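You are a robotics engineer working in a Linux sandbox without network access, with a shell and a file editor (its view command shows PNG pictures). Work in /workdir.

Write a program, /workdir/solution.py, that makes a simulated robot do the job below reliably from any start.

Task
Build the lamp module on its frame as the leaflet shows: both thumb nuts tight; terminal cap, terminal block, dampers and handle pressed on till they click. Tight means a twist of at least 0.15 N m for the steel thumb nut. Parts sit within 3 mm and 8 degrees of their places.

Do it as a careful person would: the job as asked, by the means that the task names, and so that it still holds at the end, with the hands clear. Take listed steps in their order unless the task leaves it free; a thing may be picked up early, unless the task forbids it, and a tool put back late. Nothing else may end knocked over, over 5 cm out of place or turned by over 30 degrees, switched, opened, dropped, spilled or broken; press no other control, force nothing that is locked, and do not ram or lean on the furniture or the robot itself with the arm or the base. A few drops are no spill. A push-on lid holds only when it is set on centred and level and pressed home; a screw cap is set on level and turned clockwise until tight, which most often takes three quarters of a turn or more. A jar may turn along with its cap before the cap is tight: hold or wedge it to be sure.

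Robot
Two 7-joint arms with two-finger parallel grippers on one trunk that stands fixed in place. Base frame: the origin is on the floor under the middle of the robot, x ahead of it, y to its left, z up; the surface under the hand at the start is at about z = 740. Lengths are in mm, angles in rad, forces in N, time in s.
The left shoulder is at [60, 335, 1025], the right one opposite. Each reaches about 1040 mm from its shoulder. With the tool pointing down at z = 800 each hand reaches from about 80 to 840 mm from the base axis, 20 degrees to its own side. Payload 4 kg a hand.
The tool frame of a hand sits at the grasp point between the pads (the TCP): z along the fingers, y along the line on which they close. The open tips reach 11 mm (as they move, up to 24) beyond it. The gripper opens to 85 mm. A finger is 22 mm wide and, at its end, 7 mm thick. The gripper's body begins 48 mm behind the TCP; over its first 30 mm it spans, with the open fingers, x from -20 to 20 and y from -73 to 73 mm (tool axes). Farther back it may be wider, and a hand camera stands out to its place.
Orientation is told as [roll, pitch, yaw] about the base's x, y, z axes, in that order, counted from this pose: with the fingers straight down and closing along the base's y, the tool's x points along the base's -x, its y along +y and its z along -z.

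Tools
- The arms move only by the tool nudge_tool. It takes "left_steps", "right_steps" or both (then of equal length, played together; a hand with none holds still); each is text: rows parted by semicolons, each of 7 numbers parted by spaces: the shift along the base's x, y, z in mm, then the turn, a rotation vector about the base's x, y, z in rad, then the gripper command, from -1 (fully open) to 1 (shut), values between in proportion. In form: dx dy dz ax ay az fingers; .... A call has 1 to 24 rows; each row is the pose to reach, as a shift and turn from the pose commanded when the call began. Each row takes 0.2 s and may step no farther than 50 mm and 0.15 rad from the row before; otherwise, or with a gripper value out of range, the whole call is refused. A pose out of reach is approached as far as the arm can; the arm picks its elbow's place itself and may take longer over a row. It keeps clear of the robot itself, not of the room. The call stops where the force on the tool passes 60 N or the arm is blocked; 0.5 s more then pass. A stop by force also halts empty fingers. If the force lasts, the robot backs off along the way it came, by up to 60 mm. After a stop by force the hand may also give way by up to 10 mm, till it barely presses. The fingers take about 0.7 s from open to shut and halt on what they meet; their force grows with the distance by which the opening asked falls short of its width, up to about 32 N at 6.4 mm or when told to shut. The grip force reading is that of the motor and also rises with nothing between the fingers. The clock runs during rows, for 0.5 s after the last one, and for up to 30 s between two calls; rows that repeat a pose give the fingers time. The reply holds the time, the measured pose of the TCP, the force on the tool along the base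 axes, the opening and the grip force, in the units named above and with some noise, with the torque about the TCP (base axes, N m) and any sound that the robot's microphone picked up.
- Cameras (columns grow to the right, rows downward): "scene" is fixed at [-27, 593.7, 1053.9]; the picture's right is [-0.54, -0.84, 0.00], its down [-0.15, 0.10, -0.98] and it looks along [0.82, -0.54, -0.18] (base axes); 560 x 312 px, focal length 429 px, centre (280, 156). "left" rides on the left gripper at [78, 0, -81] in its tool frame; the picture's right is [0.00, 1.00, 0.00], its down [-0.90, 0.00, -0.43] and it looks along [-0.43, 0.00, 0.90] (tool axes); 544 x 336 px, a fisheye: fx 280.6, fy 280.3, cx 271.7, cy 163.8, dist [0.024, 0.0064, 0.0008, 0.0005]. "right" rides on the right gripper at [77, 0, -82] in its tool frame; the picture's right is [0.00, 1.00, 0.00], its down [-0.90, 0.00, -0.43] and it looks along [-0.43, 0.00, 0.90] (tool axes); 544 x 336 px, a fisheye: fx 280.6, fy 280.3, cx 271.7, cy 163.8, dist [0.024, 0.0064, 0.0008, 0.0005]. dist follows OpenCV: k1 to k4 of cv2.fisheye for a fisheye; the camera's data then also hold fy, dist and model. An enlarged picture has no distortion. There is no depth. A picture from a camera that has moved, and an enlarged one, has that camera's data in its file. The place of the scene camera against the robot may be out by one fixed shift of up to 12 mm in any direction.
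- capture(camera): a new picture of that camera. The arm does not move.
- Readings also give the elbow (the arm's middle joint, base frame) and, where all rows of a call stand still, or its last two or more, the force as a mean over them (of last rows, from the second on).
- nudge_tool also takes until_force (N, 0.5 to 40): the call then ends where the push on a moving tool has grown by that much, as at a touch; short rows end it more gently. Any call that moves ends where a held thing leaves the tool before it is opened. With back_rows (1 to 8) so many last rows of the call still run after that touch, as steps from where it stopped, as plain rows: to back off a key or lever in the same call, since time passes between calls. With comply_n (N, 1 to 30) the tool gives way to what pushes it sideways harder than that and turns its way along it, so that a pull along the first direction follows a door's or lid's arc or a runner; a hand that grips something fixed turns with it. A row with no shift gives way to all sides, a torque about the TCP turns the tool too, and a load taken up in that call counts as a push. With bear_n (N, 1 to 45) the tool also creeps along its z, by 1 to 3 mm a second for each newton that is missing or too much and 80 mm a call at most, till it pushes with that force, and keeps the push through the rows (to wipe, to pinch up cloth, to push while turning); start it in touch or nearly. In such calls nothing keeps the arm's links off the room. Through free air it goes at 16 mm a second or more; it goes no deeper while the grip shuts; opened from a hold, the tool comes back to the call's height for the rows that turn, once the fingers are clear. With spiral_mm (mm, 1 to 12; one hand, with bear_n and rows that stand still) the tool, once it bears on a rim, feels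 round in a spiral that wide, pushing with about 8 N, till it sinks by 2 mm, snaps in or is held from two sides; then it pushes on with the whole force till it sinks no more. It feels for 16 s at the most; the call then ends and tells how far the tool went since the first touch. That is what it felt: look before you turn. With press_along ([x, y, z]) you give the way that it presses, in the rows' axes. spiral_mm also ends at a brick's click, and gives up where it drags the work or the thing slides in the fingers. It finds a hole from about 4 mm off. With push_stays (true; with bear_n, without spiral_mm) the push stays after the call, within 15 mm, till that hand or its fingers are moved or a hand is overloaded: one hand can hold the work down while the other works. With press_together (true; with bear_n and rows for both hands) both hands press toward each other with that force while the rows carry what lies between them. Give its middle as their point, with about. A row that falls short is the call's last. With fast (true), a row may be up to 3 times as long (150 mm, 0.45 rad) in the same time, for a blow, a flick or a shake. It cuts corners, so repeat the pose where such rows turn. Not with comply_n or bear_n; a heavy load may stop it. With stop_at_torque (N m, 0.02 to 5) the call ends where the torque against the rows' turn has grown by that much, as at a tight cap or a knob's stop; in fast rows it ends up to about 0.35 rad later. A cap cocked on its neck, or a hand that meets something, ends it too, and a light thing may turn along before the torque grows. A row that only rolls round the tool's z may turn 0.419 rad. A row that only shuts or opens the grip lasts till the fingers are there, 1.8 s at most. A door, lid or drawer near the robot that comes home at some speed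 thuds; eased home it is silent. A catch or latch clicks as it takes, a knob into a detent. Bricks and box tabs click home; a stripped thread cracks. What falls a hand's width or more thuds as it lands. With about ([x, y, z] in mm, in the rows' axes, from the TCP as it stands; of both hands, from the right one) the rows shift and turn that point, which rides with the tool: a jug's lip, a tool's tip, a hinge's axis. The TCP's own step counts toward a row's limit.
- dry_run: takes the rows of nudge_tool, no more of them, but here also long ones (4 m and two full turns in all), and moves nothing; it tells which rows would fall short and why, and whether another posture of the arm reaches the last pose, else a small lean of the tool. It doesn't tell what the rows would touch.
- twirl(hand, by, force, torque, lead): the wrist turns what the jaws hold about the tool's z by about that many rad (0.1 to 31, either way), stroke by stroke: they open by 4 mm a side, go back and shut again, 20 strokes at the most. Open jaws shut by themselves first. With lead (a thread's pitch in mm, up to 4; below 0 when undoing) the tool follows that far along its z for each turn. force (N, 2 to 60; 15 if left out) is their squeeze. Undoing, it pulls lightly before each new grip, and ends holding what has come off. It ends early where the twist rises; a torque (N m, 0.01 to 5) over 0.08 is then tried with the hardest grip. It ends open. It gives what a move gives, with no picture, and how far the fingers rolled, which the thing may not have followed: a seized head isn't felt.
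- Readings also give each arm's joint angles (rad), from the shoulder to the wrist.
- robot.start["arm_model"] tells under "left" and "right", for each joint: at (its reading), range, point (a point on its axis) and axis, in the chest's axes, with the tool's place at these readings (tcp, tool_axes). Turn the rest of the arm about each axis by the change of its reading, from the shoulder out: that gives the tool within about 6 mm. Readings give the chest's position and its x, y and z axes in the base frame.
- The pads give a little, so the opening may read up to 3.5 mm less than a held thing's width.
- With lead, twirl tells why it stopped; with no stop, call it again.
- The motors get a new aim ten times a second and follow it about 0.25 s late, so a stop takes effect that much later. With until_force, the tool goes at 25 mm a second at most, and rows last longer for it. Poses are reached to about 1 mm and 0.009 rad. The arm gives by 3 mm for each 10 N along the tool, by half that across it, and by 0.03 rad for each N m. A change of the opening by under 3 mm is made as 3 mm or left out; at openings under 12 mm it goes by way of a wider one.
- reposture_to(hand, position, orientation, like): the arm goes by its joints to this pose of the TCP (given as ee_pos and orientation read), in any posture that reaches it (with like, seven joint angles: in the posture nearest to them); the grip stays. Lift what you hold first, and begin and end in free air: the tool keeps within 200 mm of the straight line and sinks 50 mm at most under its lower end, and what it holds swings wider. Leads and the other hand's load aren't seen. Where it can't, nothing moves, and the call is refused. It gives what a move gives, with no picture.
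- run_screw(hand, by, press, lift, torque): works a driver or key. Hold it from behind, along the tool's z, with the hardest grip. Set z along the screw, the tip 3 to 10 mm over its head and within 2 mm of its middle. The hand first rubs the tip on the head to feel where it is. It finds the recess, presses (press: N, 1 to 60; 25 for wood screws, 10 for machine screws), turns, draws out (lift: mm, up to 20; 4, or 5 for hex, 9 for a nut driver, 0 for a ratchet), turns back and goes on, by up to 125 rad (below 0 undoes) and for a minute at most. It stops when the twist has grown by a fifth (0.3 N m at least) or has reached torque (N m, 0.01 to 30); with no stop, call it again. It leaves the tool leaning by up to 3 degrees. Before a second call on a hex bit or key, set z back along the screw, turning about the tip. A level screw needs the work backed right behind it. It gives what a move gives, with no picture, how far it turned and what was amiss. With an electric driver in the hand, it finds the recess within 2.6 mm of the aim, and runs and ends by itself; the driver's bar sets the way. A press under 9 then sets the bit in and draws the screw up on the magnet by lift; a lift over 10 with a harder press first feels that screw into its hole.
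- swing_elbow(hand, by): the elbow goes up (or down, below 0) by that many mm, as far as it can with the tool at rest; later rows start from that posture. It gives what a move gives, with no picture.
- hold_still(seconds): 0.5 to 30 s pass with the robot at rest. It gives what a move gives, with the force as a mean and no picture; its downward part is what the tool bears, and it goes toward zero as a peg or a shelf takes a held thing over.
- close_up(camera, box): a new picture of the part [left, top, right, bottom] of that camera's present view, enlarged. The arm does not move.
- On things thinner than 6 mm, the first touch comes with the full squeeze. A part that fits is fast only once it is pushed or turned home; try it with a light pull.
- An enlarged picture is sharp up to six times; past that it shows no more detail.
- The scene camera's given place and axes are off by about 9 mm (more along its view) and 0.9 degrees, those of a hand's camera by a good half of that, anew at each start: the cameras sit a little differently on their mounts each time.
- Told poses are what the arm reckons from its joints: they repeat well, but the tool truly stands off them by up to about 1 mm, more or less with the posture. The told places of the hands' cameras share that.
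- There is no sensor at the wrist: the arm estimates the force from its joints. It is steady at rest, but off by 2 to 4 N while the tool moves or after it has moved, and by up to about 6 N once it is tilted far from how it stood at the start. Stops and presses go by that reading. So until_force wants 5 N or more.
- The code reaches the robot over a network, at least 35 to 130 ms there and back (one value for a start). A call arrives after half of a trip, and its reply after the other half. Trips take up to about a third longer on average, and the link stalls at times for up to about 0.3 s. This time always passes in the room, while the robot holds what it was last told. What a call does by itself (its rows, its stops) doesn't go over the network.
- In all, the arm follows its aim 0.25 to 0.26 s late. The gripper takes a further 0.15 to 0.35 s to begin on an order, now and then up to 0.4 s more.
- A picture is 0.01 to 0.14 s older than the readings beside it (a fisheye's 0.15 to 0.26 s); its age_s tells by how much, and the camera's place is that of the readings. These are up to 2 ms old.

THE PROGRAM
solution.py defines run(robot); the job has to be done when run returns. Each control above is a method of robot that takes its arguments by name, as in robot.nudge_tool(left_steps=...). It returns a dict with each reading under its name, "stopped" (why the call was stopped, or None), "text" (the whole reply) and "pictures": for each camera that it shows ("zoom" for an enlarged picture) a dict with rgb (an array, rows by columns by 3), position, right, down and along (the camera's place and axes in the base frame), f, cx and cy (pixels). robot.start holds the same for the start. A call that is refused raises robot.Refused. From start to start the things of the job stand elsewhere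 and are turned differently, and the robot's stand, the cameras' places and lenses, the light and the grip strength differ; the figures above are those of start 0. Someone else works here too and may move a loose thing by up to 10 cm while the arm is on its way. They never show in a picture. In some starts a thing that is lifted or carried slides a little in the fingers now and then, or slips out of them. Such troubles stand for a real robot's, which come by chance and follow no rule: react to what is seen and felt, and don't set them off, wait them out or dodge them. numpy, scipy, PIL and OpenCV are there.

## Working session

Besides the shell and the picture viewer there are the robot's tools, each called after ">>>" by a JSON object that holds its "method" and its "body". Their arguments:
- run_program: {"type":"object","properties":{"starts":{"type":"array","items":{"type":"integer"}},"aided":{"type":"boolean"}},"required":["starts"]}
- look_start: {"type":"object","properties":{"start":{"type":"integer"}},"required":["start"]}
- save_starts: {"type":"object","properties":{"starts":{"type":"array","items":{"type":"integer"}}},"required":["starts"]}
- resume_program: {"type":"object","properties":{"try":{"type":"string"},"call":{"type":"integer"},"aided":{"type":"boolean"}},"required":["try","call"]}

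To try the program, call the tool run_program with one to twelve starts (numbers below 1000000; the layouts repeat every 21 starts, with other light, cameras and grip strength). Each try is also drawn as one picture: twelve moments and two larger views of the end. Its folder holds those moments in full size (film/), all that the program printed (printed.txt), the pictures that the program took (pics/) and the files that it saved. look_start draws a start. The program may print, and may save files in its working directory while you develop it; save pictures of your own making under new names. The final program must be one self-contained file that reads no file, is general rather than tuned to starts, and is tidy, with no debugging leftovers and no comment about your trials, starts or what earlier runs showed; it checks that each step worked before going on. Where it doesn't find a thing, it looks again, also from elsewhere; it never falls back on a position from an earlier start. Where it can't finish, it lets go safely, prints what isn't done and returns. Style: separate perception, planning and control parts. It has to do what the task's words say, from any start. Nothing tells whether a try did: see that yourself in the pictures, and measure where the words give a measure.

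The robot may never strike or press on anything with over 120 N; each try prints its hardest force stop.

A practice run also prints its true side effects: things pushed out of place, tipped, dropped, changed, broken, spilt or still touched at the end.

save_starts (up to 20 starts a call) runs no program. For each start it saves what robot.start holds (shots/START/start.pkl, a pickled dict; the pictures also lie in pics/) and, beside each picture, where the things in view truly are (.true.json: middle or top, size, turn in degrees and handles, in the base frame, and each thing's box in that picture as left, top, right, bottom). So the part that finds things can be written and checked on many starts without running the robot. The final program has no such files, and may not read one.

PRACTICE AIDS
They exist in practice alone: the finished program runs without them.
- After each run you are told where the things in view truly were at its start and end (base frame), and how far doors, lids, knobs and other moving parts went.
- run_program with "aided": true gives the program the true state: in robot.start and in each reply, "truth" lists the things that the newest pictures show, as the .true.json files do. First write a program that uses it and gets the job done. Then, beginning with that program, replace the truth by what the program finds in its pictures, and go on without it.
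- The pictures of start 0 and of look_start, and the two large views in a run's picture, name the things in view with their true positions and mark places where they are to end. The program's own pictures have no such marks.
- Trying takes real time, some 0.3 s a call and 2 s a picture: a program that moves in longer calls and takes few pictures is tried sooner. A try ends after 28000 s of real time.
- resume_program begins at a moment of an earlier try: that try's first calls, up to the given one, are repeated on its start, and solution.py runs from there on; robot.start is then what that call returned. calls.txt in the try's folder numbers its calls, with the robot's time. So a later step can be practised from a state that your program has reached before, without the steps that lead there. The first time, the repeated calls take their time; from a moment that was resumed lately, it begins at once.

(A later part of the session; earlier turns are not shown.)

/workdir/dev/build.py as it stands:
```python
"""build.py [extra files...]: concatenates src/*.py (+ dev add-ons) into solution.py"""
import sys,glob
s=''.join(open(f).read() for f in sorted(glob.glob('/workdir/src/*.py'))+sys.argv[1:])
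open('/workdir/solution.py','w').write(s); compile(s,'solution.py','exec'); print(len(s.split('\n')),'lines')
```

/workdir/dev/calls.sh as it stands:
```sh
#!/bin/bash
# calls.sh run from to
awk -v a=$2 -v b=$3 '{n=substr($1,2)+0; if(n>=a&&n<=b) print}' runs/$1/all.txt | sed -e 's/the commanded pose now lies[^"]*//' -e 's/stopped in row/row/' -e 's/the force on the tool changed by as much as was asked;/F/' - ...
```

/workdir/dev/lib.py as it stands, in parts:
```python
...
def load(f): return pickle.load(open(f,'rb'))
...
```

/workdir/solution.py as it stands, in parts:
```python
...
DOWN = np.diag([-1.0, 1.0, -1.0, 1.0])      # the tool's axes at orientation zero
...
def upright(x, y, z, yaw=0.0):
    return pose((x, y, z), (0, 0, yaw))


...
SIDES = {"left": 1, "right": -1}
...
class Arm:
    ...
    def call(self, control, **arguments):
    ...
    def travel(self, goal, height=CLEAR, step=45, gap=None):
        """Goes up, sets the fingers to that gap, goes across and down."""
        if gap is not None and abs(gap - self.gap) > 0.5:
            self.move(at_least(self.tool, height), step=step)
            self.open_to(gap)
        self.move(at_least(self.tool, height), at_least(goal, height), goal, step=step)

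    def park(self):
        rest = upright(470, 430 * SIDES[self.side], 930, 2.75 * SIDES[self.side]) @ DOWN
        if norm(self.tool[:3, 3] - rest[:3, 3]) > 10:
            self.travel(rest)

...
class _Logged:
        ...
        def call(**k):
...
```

>>> {"method": "run_program", "body": {"starts": [71,72,73,74,75,76,77,78,79,80,81,82]}}

```text
start 71: the program ran to its end; ended at 1408 s after 749 calls; force stops 0; side effects: none; picture: runs/024_start71/film.png
truly, at the start (base frame, mm): lamp frame middle [741.0, 73.0, 759.0], turned -114.0 degrees; front glass middle [586.0, 152.0, 745.0], turned -120.0 degrees; vent screen middle [742.0, -170.0, 762.0], turned 1.0 degrees; vent screen middle [743.0, -205.0, 762.0], turned 1.0 degrees; reflector lamp middle [702.0, 220.0, 768.0], turned -108.0 degrees; clamp plate middle [750.0, 363.0, 747.0], turned -99.0 degrees; air duct middle [744.0, -243.0, 764.0], turned 1.0 degrees; hour counter card middle [745.0, -280.0, 762.0], turned 1.0 degrees; steel thumb nut middle [551.0, 271.0, 755.0], turned -114.0 degrees; blue damper middle [522.0, -3.0, 748.0], turned -75.0 degrees; steel thumb nut middle [684.0, 385.0, 755.0], turned -84.0 degrees; blue damper middle [631.0, -126.0, 748.0], turned -121.0 degrees; terminal cap middle [803.0, 265.0, 748.0], turned -127.0 degrees; terminal block middle [630.0, -33.0, 752.0], turned -67.0 degrees; lamp handle middle [628.0, -192.0, 759.0], turned -86.0 degrees; slotted parts holder middle [744.0, -225.0, 748.0], turned -89.0 degrees
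truly, at the end (base frame, mm): lamp frame middle [710.0, 73.0, 759.0], turned -96.0 degrees; front glass middle [710.0, 77.0, 751.0], turned 174.0 degrees; vent screen middle [746.0, 73.0, 760.0], turned -96.0 degrees; vent screen middle [675.0, 80.0, 760.0], turned -96.0 degrees; reflector lamp middle [710.0, 76.0, 788.0], turned -6.0 degrees; clamp plate middle [710.0, 77.0, 774.0], turned 84.0 degrees; air duct middle [704.0, 21.0, 762.0], turned -6.0 degrees; hour counter card middle [682.0, 3.0, 760.0], turned -6.0 degrees; steel thumb nut middle [714.0, 114.0, 783.0], turned 31.0 degrees; blue damper middle [685.0, 133.0, 754.0], turned -6.0 degrees; steel thumb nut middle [706.0, 39.0, 784.0], turned 64.0 degrees; blue damper middle [747.0, 127.0, 754.0], turned -67.0 degrees; terminal cap middle [710.0, 76.0, 816.0], turned 152.0 degrees; terminal block middle [722.0, -1.0, 758.0], turned -96.0 degrees; lamp handle middle [718.0, 146.0, 766.0], turned -96.0 degrees; slotted parts holder middle [745.0, -225.0, 748.0], turned -89.0 degrees
The lamp module is built.

start 72: the program ran to its end; ended at 1572 s after 861 calls; force stops 0; side effects: none; picture: runs/024_start72/film.png
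truly, at the start (base frame, mm): lamp frame middle [680.0, 38.0, 759.0], turned -63.0 degrees; front glass middle [548.0, 205.0, 745.0], turned -74.0 degrees; vent screen middle [742.0, -174.0, 762.0], turned 0.0 degrees; vent screen middle [742.0, -209.0, 762.0], turned 0.0 degrees; reflector lamp middle [744.0, 204.0, 768.0], turned -95.0 degrees; clamp plate middle [796.0, 357.0, 747.0], turned -108.0 degrees; air duct middle [741.0, -247.0, 764.0], turned 0.0 degrees; hour counter card middle [741.0, -284.0, 762.0], turned 0.0 degrees; steel thumb nut middle [579.0, 273.0, 755.0], turned -91.0 degrees; blue damper middle [563.0, -88.0, 748.0], turned -92.0 degrees; steel thumb nut middle [690.0, 338.0, 755.0], turned -68.0 degrees; blue damper middle [605.0, -196.0, 748.0], turned -82.0 degrees; terminal cap middle [822.0, 230.0, 748.0], turned -82.0 degrees; terminal block middle [676.0, -131.0, 752.0], turned -97.0 degrees; lamp handle middle [603.0, -256.0, 759.0], turned -96.0 degrees; slotted parts holder middle [742.0, -229.0, 748.0], turned -90.0 degrees
truly, at the end (base frame, mm): lamp frame middle [665.0, 43.0, 759.0], turned -82.0 degrees; front glass middle [665.0, 47.0, 751.0], turned -83.0 degrees; vent screen middle [700.0, 51.0, 760.0], turned -82.0 degrees; vent screen middle [630.0, 43.0, 760.0], turned -83.0 degrees; reflector lamp middle [665.0, 47.0, 788.0], turned -82.0 degrees; clamp plate middle [664.0, 48.0, 774.0], turned 98.0 degrees; air duct middle [673.0, -8.0, 762.0], turned 7.0 degrees; hour counter card middle [655.0, -31.0, 760.0], turned 8.0 degrees; steel thumb nut middle [660.0, 85.0, 783.0], turned 68.0 degrees; blue damper middle [627.0, 96.0, 754.0], turned -10.0 degrees; steel thumb nut middle [670.0, 9.0, 784.0],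 turned 171.0 degrees; blue damper middle [689.0, 105.0, 754.0], turned -149.0 degrees; terminal cap middle [665.0, 47.0, 816.0], turned 166.0 degrees; terminal block middle [695.0, -26.0, 758.0], turned -83.0 degrees; lamp handle middle [656.0, 116.0, 766.0], turned -82.0 degrees; slotted parts holder middle [742.0, -229.0, 748.0], turned -90.0 degrees
Trouble: the thumb nut is not where it was.
The lamp module is built.

start 73: the program ran to its end; ended at 1353 s after 720 calls; force stops 0; side effects: none; picture: runs/024_start73/film.png
truly, at the start (base frame, mm): lamp frame middle [668.0, 26.0, 759.0], turned -114.0 degrees; front glass middle [564.0, 192.0, 745.0], turned -63.0 degrees; vent screen middle [751.0, -125.0, 762.0], turned 24.0 degrees; vent screen middle [766.0, -156.0, 762.0], turned 24.0 degrees; reflector lamp middle [796.0, 173.0, 768.0], turned -102.0 degrees; clamp plate middle [707.0, 299.0, 747.0], turned -100.0 degrees; air duct middle [781.0, -191.0, 764.0], turned 24.0 degrees; hour counter card middle [797.0, -225.0, 762.0], turned 24.0 degrees; steel thumb nut middle [672.0, 153.0, 755.0], turned -99.0 degrees; blue damper middle [544.0, -29.0, 748.0], turned -65.0 degrees; steel thumb nut middle [606.0, 276.0, 755.0], turned -125.0 degrees; blue damper middle [558.0, -116.0, 748.0], turned -107.0 degrees; terminal cap middle [705.0, 205.0, 748.0], turned -82.0 degrees; terminal block middle [677.0, -128.0, 752.0], turned -94.0 degrees; lamp handle middle [651.0, -260.0, 759.0], turned -110.0 degrees
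truly, at the end (base frame, mm): lamp frame middle [662.0, 21.0, 759.0], turned -96.0 degrees; front glass middle [662.0, 24.0, 751.0], turned -96.0 degrees; vent screen middle [627.0, 28.0, 760.0], turned 84.0 degrees; vent screen middle [698.0, 20.0, 760.0], turned 84.0 degrees; reflector lamp middle [662.0, 24.0, 788.0], turned -96.0 degrees; clamp plate middle [662.0, 25.0, 774.0], turned -96.0 degrees; air duct middle [657.0, -31.0, 762.0], turned 173.0 degrees; hour counter card middle [635.0, -50.0, 760.0], turned 174.0 degrees; steel thumb nut middle [659.0, -14.0, 784.0], turned 17.0 degrees; blue damper middle [699.0, 74.0, 754.0], turned 124.0 degrees; steel thumb nut middle [667.0, 62.0, 783.0], turned 23.0 degrees; blue damper middle [638.0, 81.0, 754.0], turned -38.0 degrees; terminal cap middle [662.0, 24.0, 816.0], turned -117.0 degrees; terminal block middle [674.0, -54.0, 758.0], turned -96.0 degrees; lamp handle middle [670.0, 94.0, 766.0], turned -96.0 degrees; slotted parts holder middle [774.0, -175.0, 748.0], turned -66.0 degrees
The lamp module is built.

start 74: the program ran to its end; ended at 69 s after 67 calls; force stops 0; side effects: none; picture: runs/024_start74/film.png
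truly, at the start (base frame, mm): lamp frame middle [663.0, 42.0, 759.0], turned -86.0 degrees; front glass middle [640.0, 194.0, 745.0], turned -89.0 degrees; vent screen middle [748.0, -183.0, 762.0], turned 3.0 degrees; vent screen middle [750.0, -218.0, 762.0], turned 3.0 degrees; reflector lamp middle [737.0, 197.0, 768.0], turned -80.0 degrees; clamp plate middle [735.0, 298.0, 747.0], turned -80.0 degrees; air duct middle [751.0, -255.0, 764.0], turned 3.0 degrees; hour counter card middle [753.0, -292.0, 762.0], turned 3.0 degrees; steel thumb nut middle [570.0, 242.0, 755.0], turned -74.0 degrees; blue damper middle [576.0, -4.0, 748.0], turned -63.0 degrees; steel thumb nut middle [572.0, 296.0, 755.0], turned -81.0 degrees; blue damper middle [676.0, -127.0, 748.0], turned -86.0 degrees; terminal cap middle [752.0, 104.0, 748.0], turned -123.0 degrees; terminal block middle [708.0, -74.0, 752.0], turned -80.0 degrees; lamp handle middle [661.0, -265.0, 759.0], turned -112.0 degrees; slotted parts holder middle [750.0, -238.0, 748.0], turned -87.0 degrees
truly, at the end (base frame, mm): lamp frame middle [663.0, 42.0, 759.0], turned -86.0 degrees; front glass middle [640.0, 194.0, 745.0], turned -89.0 degrees; vent screen middle [748.0, -183.0, 762.0], turned 3.0 degrees; vent screen middle [750.0, -218.0, 762.0], turned 3.0 degrees; reflector lamp middle [737.0, 197.0, 768.0], turned -80.0 degrees; clamp plate middle [735.0, 298.0, 747.0], turned -80.0 degrees; air duct middle [751.0, -255.0, 764.0], turned 3.0 degrees; hour counter card middle [753.0, -292.0, 762.0], turned 3.0 degrees; steel thumb nut middle [570.0, 242.0, 755.0], turned -74.0 degrees; blue damper middle [576.0, -4.0, 748.0], turned -63.0 degrees; steel thumb nut middle [572.0, 296.0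, 755.0], turned -81.0 degrees; blue damper middle [676.0, -127.0, 748.0], turned -86.0 degrees; terminal cap middle [752.0, 104.0, 748.0], turned -123.0 degrees; terminal block middle [708.0, -74.0, 752.0], turned -80.0 degrees; lamp handle middle [661.0, -265.0, 759.0], turned -112.0 degrees; slotted parts holder middle [750.0, -238.0, 748.0], turned -87.0 degrees
Trouble: nudge_tool was refused: row 1 steps farther than a row can; nothing moved.
Trouble: the right hand fell short.
Trouble: the right hand fell short.
Trouble: the right hand fell short.
Trouble: the right hand fell short.
Trouble: the right hand fell short.
Trouble: the right hand fell short.
Trouble: the right hand fell short.
Trouble: the right hand fell short.
Trouble: the right hand fell short.
Trouble: the right hand fell short.
Trouble: the right hand fell short.
Trouble: the right hand fell short.
Trouble: the right hand fell short.
Trouble: the right hand fell short.
Trouble: the right hand fell short.
Not done: front glass, lamp, vent screen, vent screen, clamp plate, thumb nut, thumb nut, terminal cap, air duct, terminal block, hour counter card, damper, damper, handle

start 75: the program ran to its end; ended at 1458 s after 806 calls; force stops 0; side effects: none; picture: runs/024_start75/film.png
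truly, at the start (base frame, mm): lamp frame middle [677.0, 60.0, 759.0], turned -111.0 degrees; front glass middle [604.0, 202.0, 745.0], turned -100.0 degrees; vent screen middle [772.0, -178.0, 762.0], turned 2.0 degrees; vent screen middle [773.0, -213.0, 762.0], turned 2.0 degrees; reflector lamp middle [699.0, 223.0, 768.0], turned -101.0 degrees; clamp plate middle [730.0, 331.0, 747.0], turned -95.0 degrees; air duct middle [775.0, -251.0, 764.0], turned 2.0 degrees; hour counter card middle [776.0, -288.0, 762.0], turned 2.0 degrees; steel thumb nut middle [538.0, 238.0, 755.0], turned -89.0 degrees; blue damper middle [664.0, -168.0, 748.0], turned -120.0 degrees; steel thumb nut middle [596.0, 263.0, 755.0], turned -110.0 degrees; blue damper middle [566.0, -161.0, 748.0], turned -93.0 degrees; terminal cap middle [802.0, 240.0, 748.0], turned -121.0 degrees; terminal block middle [723.0, -110.0, 752.0], turned -77.0 degrees; lamp handle middle [550.0, -111.0, 759.0], turned -59.0 degrees; slotted parts holder middle [774.0, -233.0, 748.0], turned -88.0 degrees
truly, at the end (base frame, mm): lamp frame middle [665.0, 54.0, 759.0], turned -98.0 degrees; front glass middle [665.0, 58.0, 751.0], turned -98.0 degrees; vent screen middle [700.0, 53.0, 760.0], turned -98.0 degrees; vent screen middle [630.0, 63.0, 760.0], turned -98.0 degrees; reflector lamp middle [665.0, 58.0, 788.0], turned -8.0 degrees; clamp plate middle [665.0, 59.0, 774.0], turned -98.0 degrees; air duct middle [657.0, 3.0, 762.0], turned -8.0 degrees; hour counter card middle [635.0, -15.0, 760.0], turned -9.0 degrees; steel thumb nut middle [671.0, 96.0, 783.0], turned 64.0 degrees; blue damper middle [704.0, 107.0, 754.0], turned -83.0 degrees; steel thumb nut middle [660.0, 20.0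, 784.0], turned 100.0 degrees; blue damper middle [642.0, 116.0, 754.0], turned -57.0 degrees; terminal cap middle [665.0, 58.0, 816.0], turned 126.0 degrees; terminal block middle [674.0, -20.0, 758.0], turned -98.0 degrees; lamp handle middle [675.0, 127.0, 766.0], turned -98.0 degrees; slotted parts holder middle [774.0, -233.0, 748.0], turned -88.0 degrees
Trouble: the front glass is not where it was.
The lamp module is built.

start 76: the program ran to its end; ended at 1431 s after 745 calls; force stops 0; side effects: none; picture: runs/024_start76/film.png
truly, at the start (base frame, mm): lamp frame middle [745.0, 73.0, 759.0], turned -116.0 degrees; front glass middle [640.0, 216.0, 745.0], turned -78.0 degrees; vent screen middle [757.0, -83.0, 762.0], turned -6.0 degrees; vent screen middle [753.0, -118.0, 762.0], turned -6.0 degrees; reflector lamp middle [702.0, 222.0, 768.0], turned -88.0 degrees; clamp plate middle [765.0, 348.0, 747.0], turned -102.0 degrees; air duct middle [749.0, -155.0, 764.0], turned -6.0 degrees; hour counter card middle [745.0, -192.0, 762.0], turned -6.0 degrees; steel thumb nut middle [555.0, 257.0, 755.0], turned -91.0 degrees; blue damper middle [611.0, 17.0, 748.0], turned -117.0 degrees; steel thumb nut middle [644.0, 316.0, 755.0], turned -82.0 degrees; blue damper middle [612.0, -156.0, 748.0], turned -104.0 degrees; terminal cap middle [765.0, 233.0, 748.0], turned -120.0 degrees; terminal block middle [552.0, -110.0, 752.0], turned -53.0 degrees; lamp handle middle [548.0, -161.0, 759.0], turned -96.0 degrees; slotted parts holder middle [751.0, -137.0, 748.0], turned -96.0 degrees
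truly, at the end (base frame, mm): lamp frame middle [713.0, 68.0, 759.0], turned -97.0 degrees; front glass middle [714.0, 72.0, 751.0], turned 173.0 degrees; vent screen middle [749.0, 67.0, 760.0], turned -97.0 degrees; vent screen middle [679.0, 76.0, 760.0], turned -97.0 degrees; reflector lamp middle [714.0, 72.0, 788.0], turned -97.0 degrees; clamp plate middle [713.0, 73.0, 774.0], turned 83.0 degrees; air duct middle [707.0, 16.0, 762.0], turned -7.0 degrees; hour counter card middle [685.0, -2.0, 760.0], turned -7.0 degrees; steel thumb nut middle [718.0, 110.0, 783.0], turned 55.0 degrees; blue damper middle [690.0, 129.0, 754.0], turned -49.0 degrees; steel thumb nut middle [709.0, 34.0, 784.0], turned 154.0 degrees; blue damper middle [751.0, 122.0, 754.0], turned -21.0 degrees; terminal cap middle [714.0, 72.0, 816.0], turned 113.0 degrees; terminal block middle [724.0, -6.0, 758.0], turned -97.0 degrees; lamp handle middle [722.0, 141.0, 766.0], turned -97.0 degrees; slotted parts holder middle [751.0, -137.0, 748.0], turned -96.0 degrees
The lamp module is built.

start 77: the program ran to its end; ended at 1305 s after 693 calls; force stops 0; side effects: none; picture: runs/024_start77/film.png
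truly, at the start (base frame, mm): lamp frame middle [693.0, 61.0, 759.0], turned -68.0 degrees; front glass middle [536.0, 129.0, 745.0], turned -107.0 degrees; vent screen middle [741.0, -183.0, 762.0], turned 20.0 degrees; vent screen middle [753.0, -216.0, 762.0], turned 20.0 degrees; reflector lamp middle [751.0, 213.0, 768.0], turned -93.0 degrees; clamp plate middle [747.0, 365.0, 747.0], turned -81.0 degrees; air duct middle [766.0, -252.0, 764.0], turned 20.0 degrees; hour counter card middle [778.0, -286.0, 762.0], turned 20.0 degrees; steel thumb nut middle [544.0, 248.0, 755.0], turned -53.0 degrees; blue damper middle [657.0, -130.0, 748.0], turned -127.0 degrees; steel thumb nut middle [663.0, 379.0, 755.0], turned -84.0 degrees; blue damper middle [580.0, -37.0, 748.0], turned -62.0 degrees; terminal cap middle [699.0, 246.0, 748.0], turned -93.0 degrees; terminal block middle [791.0, -71.0, 752.0], turned -82.0 degrees; lamp handle middle [539.0, -145.0, 759.0], turned -54.0 degrees; slotted parts holder middle [759.0, -235.0, 748.0], turned -70.0 degrees
truly, at the end (base frame, mm): lamp frame middle [666.0, 54.0, 759.0], turned -85.0 degrees; front glass middle [666.0, 58.0, 751.0], turned -85.0 degrees; vent screen middle [630.0, 55.0, 760.0], turned -85.0 degrees; vent screen middle [701.0, 61.0, 760.0], turned 95.0 degrees; reflector lamp middle [665.0, 58.0, 788.0], turned -85.0 degrees; clamp plate middle [665.0, 59.0, 774.0], turned -86.0 degrees; air duct middle [670.0, 2.0, 762.0], turned -175.0 degrees; hour counter card middle [651.0, -19.0, 760.0], turned -175.0 degrees; steel thumb nut middle [662.0, 96.0, 783.0], turned 122.0 degrees; blue damper middle [692.0, 114.0, 754.0], turned 169.0 degrees; steel thumb nut middle [668.0, 20.0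, 784.0], turned 144.0 degrees; blue damper middle [630.0, 109.0, 754.0], turned 18.0 degrees; terminal cap middle [665.0, 58.0, 816.0], turned -115.0 degrees; lamp handle middle [660.0, 128.0, 766.0], turned -85.0 degrees; slotted parts holder middle [760.0, -235.0, 748.0], turned -70.0 degrees
The lamp module is built.

start 78: the program ran to its end; ended at 1401 s after 726 calls; force stops 0; side effects: none; picture: runs/024_start78/film.png
truly, at the start (base frame, mm): lamp frame middle [728.0, 59.0, 759.0], turned -59.0 degrees; front glass middle [608.0, 157.0, 745.0], turned -116.0 degrees; vent screen middle [751.0, -148.0, 762.0], turned 4.0 degrees; vent screen middle [754.0, -183.0, 762.0], turned 4.0 degrees; reflector lamp middle [752.0, 203.0, 768.0], turned -83.0 degrees; clamp plate middle [824.0, 321.0, 747.0], turned -111.0 degrees; air duct middle [757.0, -221.0, 764.0], turned 4.0 degrees; hour counter card middle [759.0, -258.0, 762.0], turned 4.0 degrees; steel thumb nut middle [529.0, 209.0, 755.0], turned -121.0 degrees; blue damper middle [569.0, 20.0, 748.0], turned -57.0 degrees; steel thumb nut middle [728.0, 381.0, 755.0], turned -117.0 degrees; blue damper middle [555.0, -122.0, 748.0], turned -101.0 degrees; terminal cap middle [698.0, 253.0, 748.0], turned -106.0 degrees; terminal block middle [799.0, -80.0, 752.0], turned -107.0 degrees; lamp handle middle [555.0, -215.0, 759.0], turned -110.0 degrees; slotted parts holder middle [755.0, -203.0, 748.0], turned -86.0 degrees
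truly, at the end (base frame, mm): lamp frame middle [701.0, 37.0, 759.0], turned -77.0 degrees; front glass middle [701.0, 41.0, 751.0], turned -78.0 degrees; vent screen middle [736.0, 49.0, 760.0], turned -77.0 degrees; vent screen middle [666.0, 33.0, 760.0], turned -77.0 degrees; reflector lamp middle [700.0, 41.0, 788.0], turned -77.0 degrees; clamp plate middle [700.0, 41.0, 774.0], turned 102.0 degrees; air duct middle [713.0, -14.0, 762.0], turned 12.0 degrees; hour counter card middle [698.0, -38.0, 760.0], turned 13.0 degrees; steel thumb nut middle [709.0, 4.0, 784.0], turned -144.0 degrees; blue damper middle [659.0, 87.0, 754.0], turned 43.0 degrees; steel thumb nut middle [692.0, 78.0, 783.0], turned 56.0 degrees; blue damper middle [719.0, 100.0, 754.0], turned -74.0 degrees; terminal cap middle [700.0, 41.0, 816.0], turned -94.0 degrees; lamp handle middle [685.0, 109.0, 766.0], turned -77.0 degrees; slotted parts holder middle [756.0, -203.0, 748.0], turned -86.0 degrees
The lamp module is built.

start 79: the program ran to its end; ended at 1501 s after 852 calls; force stops 0; side effects: none; picture: runs/024_start79/film.png
truly, at the start (base frame, mm): lamp frame middle [714.0, 26.0, 759.0], turned -121.0 degrees; front glass middle [648.0, 169.0, 745.0], turned -80.0 degrees; vent screen middle [736.0, -176.0, 762.0], turned 21.0 degrees; vent screen middle [748.0, -209.0, 762.0], turned 21.0 degrees; reflector lamp middle [723.0, 177.0, 768.0], turned -82.0 degrees; clamp plate middle [775.0, 309.0, 747.0], turned -63.0 degrees; air duct middle [761.0, -245.0, 764.0], turned 21.0 degrees; hour counter card middle [774.0, -280.0, 762.0], turned 21.0 degrees; steel thumb nut middle [533.0, 212.0, 755.0], turned -78.0 degrees; blue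 damper middle [566.0, -82.0, 748.0], turned -97.0 degrees; steel thumb nut middle [653.0, 285.0, 755.0], turned -124.0 degrees; blue damper middle [530.0, -95.0, 748.0], turned -67.0 degrees; terminal cap middle [805.0, 196.0, 748.0], turned -109.0 degrees; terminal block middle [715.0, -98.0, 752.0], turned -93.0 degrees; lamp handle middle [543.0, -133.0, 759.0], turned -99.0 degrees; slotted parts holder middle [755.0, -228.0, 748.0], turned -69.0 degrees
truly, at the end (base frame, mm): lamp frame middle [682.0, 34.0, 759.0], turned -101.0 degrees; front glass middle [682.0, 38.0, 751.0], turned -101.0 degrees; vent screen middle [648.0, 45.0, 760.0], turned -101.0 degrees; vent screen middle [717.0, 31.0, 760.0], turned 79.0 degrees; reflector lamp middle [682.0, 38.0, 788.0], turned -11.0 degrees; clamp plate middle [682.0, 39.0, 774.0], turned -101.0 degrees; air duct middle [672.0, -17.0, 762.0], turned 168.0 degrees; hour counter card middle [724.0, -198.0, 755.0], turned 105.0 degrees; steel thumb nut middle [675.0, 1.0, 784.0], turned 13.0 degrees; blue damper middle [566.0, -82.0, 748.0], turned -97.0 degrees; steel thumb nut middle [690.0, 75.0, 783.0], turned 38.0 degrees; blue damper middle [530.0, -95.0, 748.0], turned -67.0 degrees; terminal cap middle [682.0, 38.0, 816.0], turned 165.0 degrees; terminal block middle [687.0, -41.0, 758.0], turned -102.0 degrees; lamp handle middle [543.0, -133.0, 759.0], turned -99.0 degrees; slotted parts holder middle [755.0, -228.0, 748.0], turned -69.0 degrees
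Trouble: the right hand was stopped: stopped in row 17 (right hand): the held thing left the tool; the commanded pose is now the measured one.
Trouble: no way is found to take the hour counter card.
Trouble: no way is found to take the hour counter card.
Trouble: no way is found to take the hour counter card.
Trouble: no way is found to take the hour counter card.
Trouble: no way is found to take the hour counter card.
Trouble: no way is found to take the hour counter card.
Trouble: no way is found to take the hour counter card.
Not done: hour counter card, damper, damper, handle

start 80: the program ran to its end; ended at 1331 s after 696 calls; force stops 0; side effects: none; picture: runs/024_start80/film.png
truly, at the start (base frame, mm): lamp frame middle [679.0, 19.0, 759.0], turned -99.0 degrees; front glass middle [575.0, 136.0, 745.0], turned -71.0 degrees; vent screen middle [772.0, -144.0, 762.0], turned -4.0 degrees; vent screen middle [769.0, -179.0, 762.0], turned -4.0 degrees; reflector lamp middle [799.0, 144.0, 768.0], turned -77.0 degrees; clamp plate middle [702.0, 191.0, 747.0], turned -116.0 degrees; air duct middle [766.0, -217.0, 764.0], turned -4.0 degrees; hour counter card middle [764.0, -254.0, 762.0], turned -4.0 degrees; steel thumb nut middle [529.0, 272.0, 755.0], turned -106.0 degrees; blue damper middle [575.0, -90.0, 748.0], turned -82.0 degrees; steel thumb nut middle [748.0, 361.0, 755.0], turned -66.0 degrees; blue damper middle [681.0, -168.0, 748.0], turned -78.0 degrees; terminal cap middle [776.0, 253.0, 748.0], turned -110.0 degrees; terminal block middle [797.0, -81.0, 752.0], turned -120.0 degrees; lamp handle middle [590.0, -197.0, 759.0], turned -66.0 degrees; slotted parts holder middle [768.0, -199.0, 748.0],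 turned -94.0 degrees
truly, at the end (base frame, mm): lamp frame middle [681.0, 20.0, 759.0], turned -99.0 degrees; front glass middle [682.0, 24.0, 751.0], turned -98.0 degrees; vent screen middle [717.0, 18.0, 760.0], turned -99.0 degrees; vent screen middle [647.0, 29.0, 760.0], turned -99.0 degrees; reflector lamp middle [681.0, 23.0, 788.0], turned -99.0 degrees; clamp plate middle [681.0, 24.0, 774.0], turned -99.0 degrees; air duct middle [673.0, -31.0, 762.0], turned -8.0 degrees; hour counter card middle [650.0, -48.0, 760.0], turned -9.0 degrees; steel thumb nut middle [688.0, 61.0, 783.0], turned 29.0 degrees; blue damper middle [659.0, 82.0, 754.0], turned -13.0 degrees; steel thumb nut middle [676.0, -14.0, 784.0], turned 109.0 degrees; blue damper middle [721.0, 72.0, 754.0], turned -40.0 degrees; terminal cap middle [681.0, 24.0, 816.0], turned 105.0 degrees; terminal block middle [690.0, -55.0, 758.0], turned -99.0 degrees; lamp handle middle [692.0, 93.0, 766.0], turned -98.0 degrees; slotted parts holder middle [768.0, -199.0, 748.0], turned -95.0 degrees
The lamp module is built.

start 81: the program ran to its end; ended at 2388 s after 1383 calls; force stops 0; side effects: none; picture: runs/024_start81/film.png
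truly, at the start (base frame, mm): lamp frame middle [658.0, 27.0, 759.0], turned -74.0 degrees; front glass middle [615.0, 191.0, 745.0], turned -55.0 degrees; vent screen middle [770.0, -110.0, 762.0], turned -8.0 degrees; vent screen middle [765.0, -144.0, 762.0], turned -8.0 degrees; reflector lamp middle [804.0, 99.0, 768.0], turned -78.0 degrees; clamp plate middle [746.0, 285.0, 747.0], turned -99.0 degrees; air duct middle [760.0, -182.0, 764.0], turned -8.0 degrees; hour counter card middle [755.0, -219.0, 762.0], turned -8.0 degrees; steel thumb nut middle [610.0, 275.0, 755.0], turned -66.0 degrees; blue damper middle [555.0, 9.0, 748.0], turned -84.0 degrees; steel thumb nut middle [673.0, 342.0, 755.0], turned -73.0 degrees; blue damper middle [578.0, -116.0, 748.0], turned -86.0 degrees; terminal cap middle [724.0, 190.0, 748.0], turned -121.0 degrees; terminal block middle [800.0, -46.0, 752.0], turned -127.0 degrees; lamp handle middle [631.0, -240.0, 759.0], turned -113.0 degrees; slotted parts holder middle [762.0, -164.0, 748.0], turned -98.0 degrees
truly, at the end (base frame, mm): lamp frame middle [658.0, 35.0, 759.0], turned -93.0 degrees; front glass middle [658.0, 38.0, 751.0], turned -93.0 degrees; vent screen middle [694.0, 36.0, 760.0], turned -93.0 degrees; vent screen middle [623.0, 40.0, 760.0], turned -93.0 degrees; reflector lamp middle [659.0, 38.0, 788.0], turned -93.0 degrees; clamp plate middle [658.0, 39.0, 774.0], turned -93.0 degrees; air duct middle [656.0, -18.0, 762.0], turned -3.0 degrees; hour counter card middle [634.0, -37.0, 760.0], turned -3.0 degrees; steel thumb nut middle [656.0, 0.0, 784.0], turned 118.0 degrees; blue damper middle [693.0, 90.0, 754.0], turned 96.0 degrees; steel thumb nut middle [661.0, 76.0, 783.0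], turned 73.0 degrees; blue damper middle [631.0, 94.0, 754.0], turned -15.0 degrees; terminal cap middle [659.0, 38.0, 816.0], turned -169.0 degrees; terminal block middle [674.0, -39.0, 758.0], turned -94.0 degrees; lamp handle middle [662.0, 108.0, 766.0], turned -93.0 degrees; slotted parts holder middle [763.0, -164.0, 748.0], turned -98.0 degrees
Trouble: the front glass is not where it was.
Trouble: the left hand was stopped: stopped in row 6 (left hand): the held thing left the tool; the commanded pose is now the measured one.
Trouble: the left hand was stopped: stopped in row 4 (left hand): the held thing left the tool; the commanded pose is now the measured one.
Trouble: the thumb nut is not where it was.
Trouble: the thumb nut is not where it was.
The lamp module is built.

start 82: the program ran to its end; ended at 1521 s after 829 calls; force stops 0; side effects: none; picture: runs/024_start82/film.png
truly, at the start (base frame, mm): lamp frame middle [688.0, 50.0, 759.0], turned -109.0 degrees; front glass middle [564.0, 78.0, 745.0], turned -113.0 degrees; vent screen middle [743.0, -172.0, 762.0], turned 7.0 degrees; vent screen middle [747.0, -207.0, 762.0], turned 7.0 degrees; reflector lamp middle [744.0, 221.0, 768.0], turned -83.0 degrees; clamp plate middle [702.0, 332.0, 747.0], turned -85.0 degrees; air duct middle [751.0, -245.0, 764.0], turned 7.0 degrees; hour counter card middle [756.0, -282.0, 762.0], turned 7.0 degrees; steel thumb nut middle [593.0, 257.0, 755.0], turned -92.0 degrees; blue damper middle [556.0, -26.0, 748.0], turned -61.0 degrees; steel thumb nut middle [529.0, 255.0, 755.0], turned -72.0 degrees; blue damper middle [632.0, -85.0, 748.0], turned -79.0 degrees; terminal cap middle [816.0, 218.0, 748.0], turned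 -91.0 degrees; terminal block middle [736.0, -108.0, 752.0], turned -111.0 degrees; lamp handle middle [554.0, -88.0, 759.0], turned -74.0 degrees; slotted parts holder middle [749.0, -227.0, 748.0], turned -83.0 degrees
truly, at the end (base frame, mm): lamp frame middle [670.0, 51.0, 759.0], turned -96.0 degrees; front glass middle [671.0, 55.0, 751.0], turned -96.0 degrees; vent screen middle [706.0, 51.0, 760.0], turned -97.0 degrees; vent screen middle [635.0, 59.0, 760.0], turned -96.0 degrees; reflector lamp middle [670.0, 55.0, 788.0], turned -96.0 degrees; clamp plate middle [670.0, 56.0, 774.0], turned -96.0 degrees; air duct middle [664.0, -1.0, 762.0], turned -7.0 degrees; hour counter card middle [642.0, -18.0, 760.0], turned -6.0 degrees; steel thumb nut middle [666.0, 17.0, 784.0], turned 56.0 degrees; blue damper middle [646.0, 112.0, 754.0], turned 8.0 degrees; steel thumb nut middle [675.0, 93.0, 783.0], turned 107.0 degrees; blue damper middle [707.0, 105.0, 754.0], turned -28.0 degrees; terminal cap middle [670.0, 55.0, 816.0], turned 137.0 degrees; terminal block middle [682.0, -23.0, 758.0], turned -96.0 degrees; lamp handle middle [678.0, 124.0, 766.0], turned -96.0 degrees; slotted parts holder middle [749.0, -227.0, 748.0], turned -83.0 degrees
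Trouble: the left hand was stopped: stopped in row 5 (left hand): the held thing left the tool; the commanded pose is now the measured one.
The lamp module is built.
```

```bash
cd /workdir; python3 dev/sum.py 024_ | cut -c1-330; dev/calls.sh 024_start74 16 48 200; sed -n 1,40p runs/024_start74/calls.txt | cut -c1-200 | tail -18
```

```text
71 scre:RETRY#155 scre:RETRY#191 p27 p17 damp:RETRY#635 p21 p31 p32
72 lamp:RETRY#122 !nut#325(thumb nut is not where it was) p23 p13 damp#727 slid[-0.2 0.9 0.04] damp:RETRY#744 p22 p25 hand#828 slid[-1.6 5.9 -0.01] p19
73 scre:RETRY#159 p14 p25 p15 damp:RETRY#646+ p18 p23
74 !#9(nudge_tool was refused: row 1 steps fa) !#16(right hand fell short) !#23(right hand fell short) !#30(right hand fell short) !#37(right hand fell short) !#44(right hand fell short) !#51(right hand fell short) !#58(right hand fell short) !#59(right hand fell short) !#60(right hand fell short) !#61(right hand fell short) !#6
75 !glas#73(front glass is not where it was) p24 p19 p21 p20 p23
76 scre#149 slid[-1.2 3.9 -0.02] cap:RETRY#485 p17 p15 p14 p12 hand#712 slid[-0.7 3.2 0.00] p22
77 scre#138 slid[-0.3 2.0 0.01] scre#167 slid[-0.8 3.8 -0.01] p13 p24 card#548 slid[0.0 2.8 -0.01] p11 p14 p19
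78 scre:RETRY#154+ p17 bloc#534 slid[-0.5 1.2 -0.01] p26 p16 p16 p25
79 p24 p12 !card#553(right hand was stopped: stopped in row) !card#653(no way is found to take hour counter c) !card#685(no way is found to take hour counter c) !card#718(no way is found to take hour counter c) !card#751(no way is found to take hour counter c) !card#784(no way is found to take hour counter c) !card#817(no way is
80 p14 p20 damp:RETRY#577 p14 p26 p24
81 !glas#72(front glass is not where it was) lamp:RETRY#231 !plat#304(left hand was stopped: stopped in row ) plat:RETRY#437+ !nut#587(left hand was stopped: stopped in row ) !nut#749(thumb nut is not where it was) !nut#861(thumb nut is not where it was) p20 p18 p23 damp:RETRY#1316 p21 p11
82 glas:RETRY#95 !lamp#112(left hand was stopped: stopped in row ) p24 bloc:RETRY#641 p30 p15 damp#751 slid[-0.0 -0.9 -0.01] p18 hand#798 slid[-0.3 2.0 0.00] p20
#16 t=22.8 r {} pos=[505.4, -376.2, 960.4] yaw=-1.136 F=[-0.8, -3.0, 1.8] gap=85.3 ['right hand out of reach, approached as far as the arm can: row 1 (row 1: joint 6, 7 at its end (1 is at the shoulde
#17 t=24.3 l {} pos=[471.0, 430.9, 930.5] yaw=2.752 F=[0.0, -1.0, 0.6] gap=16.4 []
#18 t=25.4 l hold_ {'seconds': 0.5} pos=[471.0, 430.8, 930.5] yaw=2.752 F=[0.0, -1.0, 0.6] gap=16.4 []
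#20 t=27.2 l {} pos=[471.0, 430.9, 930.5] yaw=2.752 F=[0.0, -0.9, 0.6] gap=64.0 []
#21 t=28.3 l hold_ {'seconds': 0.5} pos=[471.0, 430.9, 930.5] yaw=2.752 F=[0.0, -0.9, 0.6] gap=64.0 []
#23 t=29.6 r {} pos=[504.0, -377.9, 960.7] yaw=-1.145 F=[-1.4, -3.2, 1.1] gap=85.3 ['right hand out of reach, approached as far as the arm can: row 1 (row 1: joint 6, 7 at its end (1 is at the shoulde
#24 t=31.2 l {} pos=[471.0, 430.9, 930.6] yaw=2.752 F=[-0.1, -0.9, 0.6] gap=16.4 []
#25 t=32.3 l hold_ {'seconds': 0.5} pos=[471.0, 430.9, 930.6] yaw=2.752 F=[-0.1, -0.9, 0.6] gap=16.4 []
#27 t=33.8 l {} pos=[471.0, 430.9, 930.6] yaw=2.752 F=[0.0, -0.9, 0.6] gap=64.0 []
#28 t=34.9 l hold_ {'seconds': 0.5} pos=[471.0, 430.9, 930.6] yaw=2.752 F=[-0.1, -0.9, 0.6] gap=64.0 []
#30 t=36.1 r {} pos=[502.1, -379.0, 960.0] yaw=-1.154 F=[-2.2, -1.3, 1.6] gap=85.3 ['right hand out of reach, approached as far as the arm can: row 1 (row 1: joint 6, 7 at its end (1 is at the shoulde
#31 t=37.5 l {} pos=[471.0, 431.0, 930.6] yaw=2.752 F=[-0.1, -0.8, 0.6] gap=17.2 []
#32 t=38.6 l hold_ {'seconds': 0.5} pos=[471.0, 431.0, 930.6] yaw=2.752 F=[-0.1, -0.8, 0.6] gap=17.2 []
#34 t=40.1 l {} pos=[471.0, 431.0, 930.6] yaw=2.752 F=[-0.1, -0.9, 0.6] gap=64.0 []
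#35 t=41.2 l hold_ {'seconds': 0.5} pos=[471.0, 431.0, 930.6] yaw=2.752 F=[-0.1, -0.9, 0.7] gap=64.0 []
#37 t=42.5 r {} pos=[500.6, -380.0, 959.2] yaw=-1.164 F=[-0.1, -0.6, 1.9] gap=85.3 ['right hand out of reach, approached as far as the arm can: row 1 (row 1: joint 6, 7 at its end (1 is at the shoulde
#38 t=43.9 l {} pos=[471.0, 431.0, 930.6] yaw=2.752 F=[0.0, -0.9, 0.4] gap=17.2 []
#39 t=45.0 l hold_ {'seconds': 0.5} pos=[471.0, 431.0, 930.6] yaw=2.752 F=[0.0, -0.8, 0.4] gap=17.2 []
#41 t=46.5 l {} pos=[471.0, 431.0, 930.6] yaw=2.752 F=[0.1, -0.8, 0.4] gap=64.0 []
#42 t=47.6 l hold_ {'seconds': 0.5} pos=[471.0, 431.0, 930.6] yaw=2.752 F=[0.1, -0.8, 0.4] gap=64.0 []
#44 t=48.9 r {} pos=[499.5, -380.3, 958.2] yaw=-1.171 F=[-0.1, -0.3, 2.2] gap=85.3 ['right hand out of reach, approached as far as the arm can: row 1 (row 1: joint 6, 7 at its end (1 is at the shoulde
#45 t=50.4 l {} pos=[471.0, 431.1, 930.7] yaw=2.752 F=[0.1, -0.9, 0.4] gap=16.4 []
#46 t=51.5 l hold_ {'seconds': 0.5} pos=[471.0, 431.1, 930.6] yaw=2.752 F=[0.1, -0.9, 0.4] gap=16.4 []
#48 t=53.2 l {} pos=[471.0, 431.1, 930.7] yaw=2.752 F=[0.1, -1.0, 0.4] gap=64.0 []
23 29.6 s nudge_tool
24 31.2 s nudge_tool
25 32.3 s hold_still
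26 32.4 s close_up
27 33.8 s nudge_tool
28 34.9 s hold_still
29 35.0 s close_up
30 36.1 s nudge_tool
31 37.5 s nudge_tool
32 38.6 s hold_still
33 38.7 s close_up
34 40.1 s nudge_tool
35 41.2 s hold_still
36 41.4 s close_up
37 42.5 s nudge_tool
38 43.9 s nudge_tool
39 45.0 s hold_still
40 45.1 s close_up
```

```bash
cd /workdir && dev/calls.sh 024_start74 1 16 330 | grep -v hold_; for r in 024_start7{1,2,3,5,6}; do dev/calls.sh $r 9 11 120 | head -2; done; ls shots | tr '\n' ' '
```

```text
#1 t=5.4 l {} pos=[471.8, 412.7, 939.0] yaw=2.539 F=[-0.3, -1.8, 0.8] gap=85.3 []
#2 t=6.6 l {} pos=[471.0, 430.9, 930.4] yaw=2.752 F=[0.1, -0.9, 0.6] gap=85.3 []
#3 t=8.6 l {} pos=[471.0, 430.8, 930.5] yaw=2.752 F=[0.0, -0.9, 0.5] gap=16.9 []
#6 t=11.6 l {} pos=[471.0, 430.8, 930.5] yaw=2.752 F=[0.1, -0.9, 0.5] gap=64.5 []
#9 t=16.3 r {} pos=[506.6, -375.3, 961.3] yaw=-1.127 F=[-0.9, -1.8, 2.6] gap=85.3 ['right hand out of reach, approached as far as the arm can: row 12 (row 12: joint 6, 7 at its end (1 is at the shoulder); short by ']
#10 t=17.8 l {} pos=[471.0, 430.8, 930.5] yaw=2.752 F=[0.0, -1.0, 0.6] gap=16.4 []
#13 t=20.4 l {} pos=[471.0, 430.9, 930.5] yaw=2.752 F=[0.0, -1.0, 0.6] gap=64.5 []
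#16 t=22.8 r {} pos=[505.4, -376.2, 960.4] yaw=-1.136 F=[-0.8, -3.0, 1.8] gap=85.3 ['right hand out of reach, approached as far as the arm can: row 1 (row 1: joint 6, 7 at its end (1 is at the shoulder); short by 3.']
#9 t=17.3 r {} pos=[473.2, -411.2, 937.7] yaw=-2.539 F=[-0.6, 0.6, 0.5] gap=85.3 []
#10 t=18.4 r {} pos=[469.9, -428.8, 930.5] yaw=-2.751 F=[-0.1, 0.6, -0.1] gap=85.3 []
#9 t=17.6 r {} pos=[470.4, -417.7, 937.3] yaw=-2.536 F=[1.4, 1.8, -1.7] gap=85.2 []
#10 t=18.8 r {} pos=[469.9, -429.9, 929.7] yaw=-2.751 F=[0.8, 0.8, -0.8] gap=85.2 []
#9 t=17.7 r {} pos=[466.1, -412.1, 940.9] yaw=-2.539 F=[-0.8, 2.1, 0.2] gap=85.2 []
#10 t=18.9 r {} pos=[469.7, -429.9, 929.9] yaw=-2.749 F=[-0.9, 1.8, 1.1] gap=85.2 []
#9 t=17.7 r {} pos=[471.9, -414.0, 933.8] yaw=-2.536 F=[-0.4, 1.7, -0.5] gap=85.3 []
#10 t=18.9 r {} pos=[470.2, -430.1, 930.3] yaw=-2.751 F=[-1.3, 2.4, -0.3] gap=85.3 []
#9 t=14.1 l {} pos=[470.5, 430.0, 929.7] yaw=2.246 F=[-0.2, -2.3, -0.5] gap=63.9 []
#10 t=15.5 l {} pos=[470.4, 429.9, 929.6] yaw=2.248 F=[-0.3, -2.5, -0.5] gap=17.7 []
0 1 10 11 12 13 14 15 16 17 18 19 2 3 4 5 6 7 8 9 
```

>>> {"method": "save_starts", "body": {"starts": [74,32,53,95]}}

```text
shots/74: start.pkl, pics/000_scene.true.json, pics/000_right.true.json, pics/000_left.true.json
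shots/32: start.pkl, pics/000_scene.true.json, pics/000_right.true.json, pics/000_left.true.json
shots/53: start.pkl, pics/000_scene.true.json, pics/000_right.true.json, pics/000_left.true.json
shots/95: start.pkl, pics/000_scene.true.json, pics/000_right.true.json, pics/000_left.true.json
```

```bash
cd /workdir && grep "^#9 " runs/024_start74/all.txt; cat > /tmp/j.py <<'E'
import pickle,numpy as np
np.set_printoptions(suppress=True,precision=2,linewidth=200)
for n in [74,32,53,95]+list(range(20)):
    s=pickle.load(open(f'/workdir/shots/{n}/start.pkl','rb'))
    print(n,*[f"{h[0]} {np.array(s[h+'_ee_pos']).round()} {np.array(s[h+'_joint angles'])}" for h in ('left','right')])
print(s.keys()); print(s['arm_model']['right'])
E
python3 /tmp/j.py
```

```text
#9 t=16.3 r nudge {} pos=[506.6, -375.3, 961.3] yaw=-1.127 F=[-0.9, -1.8, 2.6] T=[0.33, -0.08, 0.36] gap=85.3 ['right hand out of reach, approached as far as the arm can: row 12 (row 12: joint 6, 7 at its end (1 is at the shoulder); short by ']
74 l [ 501.  210. 1055.] [-0.21  0.45 -0.75  1.37  0.31  1.44  2.61] r [ 536. -335.  984.] [ 0.58  0.57  0.97  1.51 -0.48  1.31 -2.7 ]
32 l [ 494.  227. 1019.] [-0.33  0.49 -0.88  1.49  0.38  1.34  2.56] r [ 498. -219. 1021.] [-0.38  0.56 -1.04  1.47  0.48  1.39  2.46]
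53 l [ 432.  157. 1082.] [-0.07  0.31 -0.69  1.45  0.19  1.45  2.52] r [ 418. -192. 1075.] [-0.3   0.27 -0.88  1.55  0.21  1.42  2.55]
95 l [ 495.  223. 1010.] [-0.33  0.51 -0.89  1.5   0.4   1.32  2.54] r [ 519. -256.  997.] [-0.5   0.7  -1.2   1.47  0.65  1.42  2.42]
0 l [ 435.  149. 1063.] [-0.01  0.32 -0.64  1.48  0.19  1.4   2.51] r [ 496. -304. 1051.] [-0.64  0.56 -1.19  1.44  0.52  1.48  2.61]
1 l [ 528.  126. 1009.] [ 0.06  0.59 -0.62  1.28  0.34  1.38  2.48] r [ 524. -344. 1011.] [-0.69  0.68 -1.21  1.44  0.64  1.45  2.62]
2 l [ 515.  174. 1019.] [-0.04  0.5  -0.6   1.37  0.28  1.35  2.57] r [ 490. -236. 1057.] [-0.44  0.52 -1.09  1.42  0.46  1.48  2.51]
3 l [ 492.  230. 1037.] [-0.09  0.37 -0.45  1.47  0.17  1.34  2.77] r [ 506. -198. 1023.] [-0.26  0.55 -0.92  1.41  0.43  1.39  2.48]
4 l [ 498.  217. 1063.] [-0.02  0.38 -0.41  1.37  0.15  1.43  2.76] r [ 433. -154. 1065.] [-0.1   0.34 -0.76  1.49  0.23  1.41  2.48]
5 l [ 492.  233. 1047.] [-0.47  0.58 -1.2   1.44  0.54  1.49  2.43] r [ 494. -227.  983.] [-0.38  0.56 -0.98  1.57  0.48  1.27  2.47]
6 l [ 508.  192. 1018.] [-0.27  0.58 -0.97  1.41  0.48  1.4   2.44] r [ 489. -237. 1018.] [-0.45  0.55 -1.07  1.52  0.49  1.37  2.48]
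7 l [ 442.  126. 1055.] [ 0.15  0.34 -0.47  1.46  0.15  1.38  2.51] r [ 502. -209. 1050.] [-0.27  0.49 -0.87  1.38  0.38  1.44  2.55]
8 l [ 435.  150. 1080.] [ 0.02  0.3  -0.59  1.44  0.17  1.45  2.53] r [ 501. -210. 1006.] [-0.34  0.58 -1.    1.48  0.49  1.35  2.44]
9 l [ 508.  194. 1042.] [-0.13  0.47 -0.68  1.36  0.3   1.41  2.59] r [ 481. -254. 1007.] [-0.44  0.47 -0.94  1.58  0.39  1.29  2.59]
10 l [ 435.  146. 1060.] [-0.1   0.36 -0.79  1.48  0.26  1.41  2.44] r [ 484. -247. 1071.] [-0.53  0.56 -1.24  1.4   0.52  1.55  2.47]
11 l [ 513.  179. 1046.] [-0.09  0.5  -0.69  1.32  0.31  1.43  2.56] r [ 421. -184. 1084.] [-0.37  0.34 -1.04  1.5   0.29  1.47  2.46]
12 l [522. 150. 998.] [-0.03  0.58 -0.69  1.36  0.36  1.33  2.48] r [ 477. -261. 1049.] [-0.61  0.61 -1.35  1.49  0.6   1.51  2.41]
13 l [ 475.  263. 1071.] [-0.25  0.32 -0.56  1.45  0.17  1.42  2.82] r [ 530. -244. 1012.] [-0.43  0.68 -1.13  1.39  0.61  1.45  2.45]
14 l [ 441.  130. 1081.] [ 0.04  0.35 -0.64  1.39  0.21  1.47  2.47] r [ 297. -584. 1067.] [-0.86  0.1  -0.04  1.69  0.01  1.36 -2.33]
15 l [ 423.  182. 1066.] [-0.15  0.27 -0.71  1.55  0.18  1.39  2.57] r [ 486. -243. 1023.] [-0.42  0.48 -0.96  1.52  0.4   1.35  2.56]
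16 l [ 509.  192. 1016.] [-0.24  0.56 -0.9   1.42  0.44  1.37  2.47] r [ 424. -178. 1063.] [-0.21  0.3  -0.81  1.55  0.22  1.39  2.52]
17 l [ 523.  145. 1019.] [-0.04  0.58 -0.73  1.3   0.38  1.4   2.46] r [ 498. -217. 1010.] [-0.34  0.54 -0.96  1.49  0.45  1.34  2.49]
18 l [ 436.  144. 1056.] [-0.02  0.34 -0.67  1.49  0.21  1.38  2.48] r [ 514. -176. 1041.] [-0.1   0.51 -0.72  1.32  0.33  1.43  2.54]
19 l [ 441.  130. 1056.] [ 0.16  0.33 -0.45  1.46  0.14  1.38  2.52] r [ 512. -181. 1030.] [-0.18  0.55 -0.84  1.36  0.4   1.41  2.49]
dict_keys(['stopped', 'text', 't', 'left_ee_pos', 'left_orientation', 'left_ft_force', 'left_ft_torque', 'left_finger_gap', 'left_grip_force', 'left_joint angles', 'left_elbow', 'right_ee_pos', 'right_orientation', 'right_ft_force', 'right_ft_torque', 'right_finger_gap', 'right_grip_force', 'right_joint angles', 'right_elbow', 'chest position', 'chest axes', 'pictures', 'arm_model'])
{'at': [-0.17558, 0.54419, -0.8395, 1.35909, 0.40108, 1.4104, 2.48744], 'range': [[-3.05433, 3.05433], [-2.19911, 2.19911], [-3.05433, 3.05433], [0.03491, 2.53073], [-3.05433, 3.05433], [-2.04204, 2.04204], [-3.05433, 3.05433]], 'point': [[60.0, -330.0, -128.4], [59.1, -335.3, 0.0], [165.2, -360.6, 180.0], [269.2, -374.7, 362.4], [429.4, -244.8, 331.9], [512.4, -181.1, 315.1], [512.5, -180.8, 147.7]], 'axis': [[0.0, 0.0, 1.0], [0.1746, 0.9846, 0.0], [-0.5098, 0.0904, -0.8555], [-0.5104, 0.7688, 0.3854], [-0.7842, -0.6, 0.1583], [-0.6076, 0.7942, -0.0001], [-0.0012, -0.0008, 1.0]], 'slides': [False, False, False, False, False, False, False], 'tcp': [512.6, -180.7, 5.6], 'tool_axes': [[-1.0, 0.0011, -0.0012], [0.0011, 1.0, 0.0008], [0.0012, 0.0008, -1.0]]}
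```

```bash
cd /workdir && cp solution.py /tmp/solution_024.py && cat > /tmp/x6.py <<'E'

def run(robot):
    def show(tag, arm, r): print(tag, arm.side, r[arm.side + "_joint angles"], r[arm.side + "_elbow"], r[arm.side + "_ee_pos"], r[arm.side + "_orientation"], "t", r["t"], r["stopped"])
    for side in SIDES:
        arm = Arm(robot, side)
        s = SIDES[side]
        if robot.start[side + "_joint angles"][6] > 0:
            arm.park(); show("park", arm, arm.call("hold_still", seconds=0.5))
            arm.travel(upright(660, 50, 880, 2.0 * s) @ DOWN); arm.park(); show("again", arm, arm.call("hold_still", seconds=0.5))
        show("rep", arm, arm.call("reposture_to", hand=side, position=[470, 430 * s, 930], orientation=[0, 0, 2.75 * s], like=[-0.5, 0.35, -0.3, 1.85, 0.15, 1.0, 0.0]))
        arm.travel(upright(660, 50, 880, 2.0 * s) @ DOWN); arm.park(); show("again", arm, arm.call("hold_still", seconds=0.5))
E
python3 dev/build.py /tmp/x6.py
```

```text
2137 lines
```

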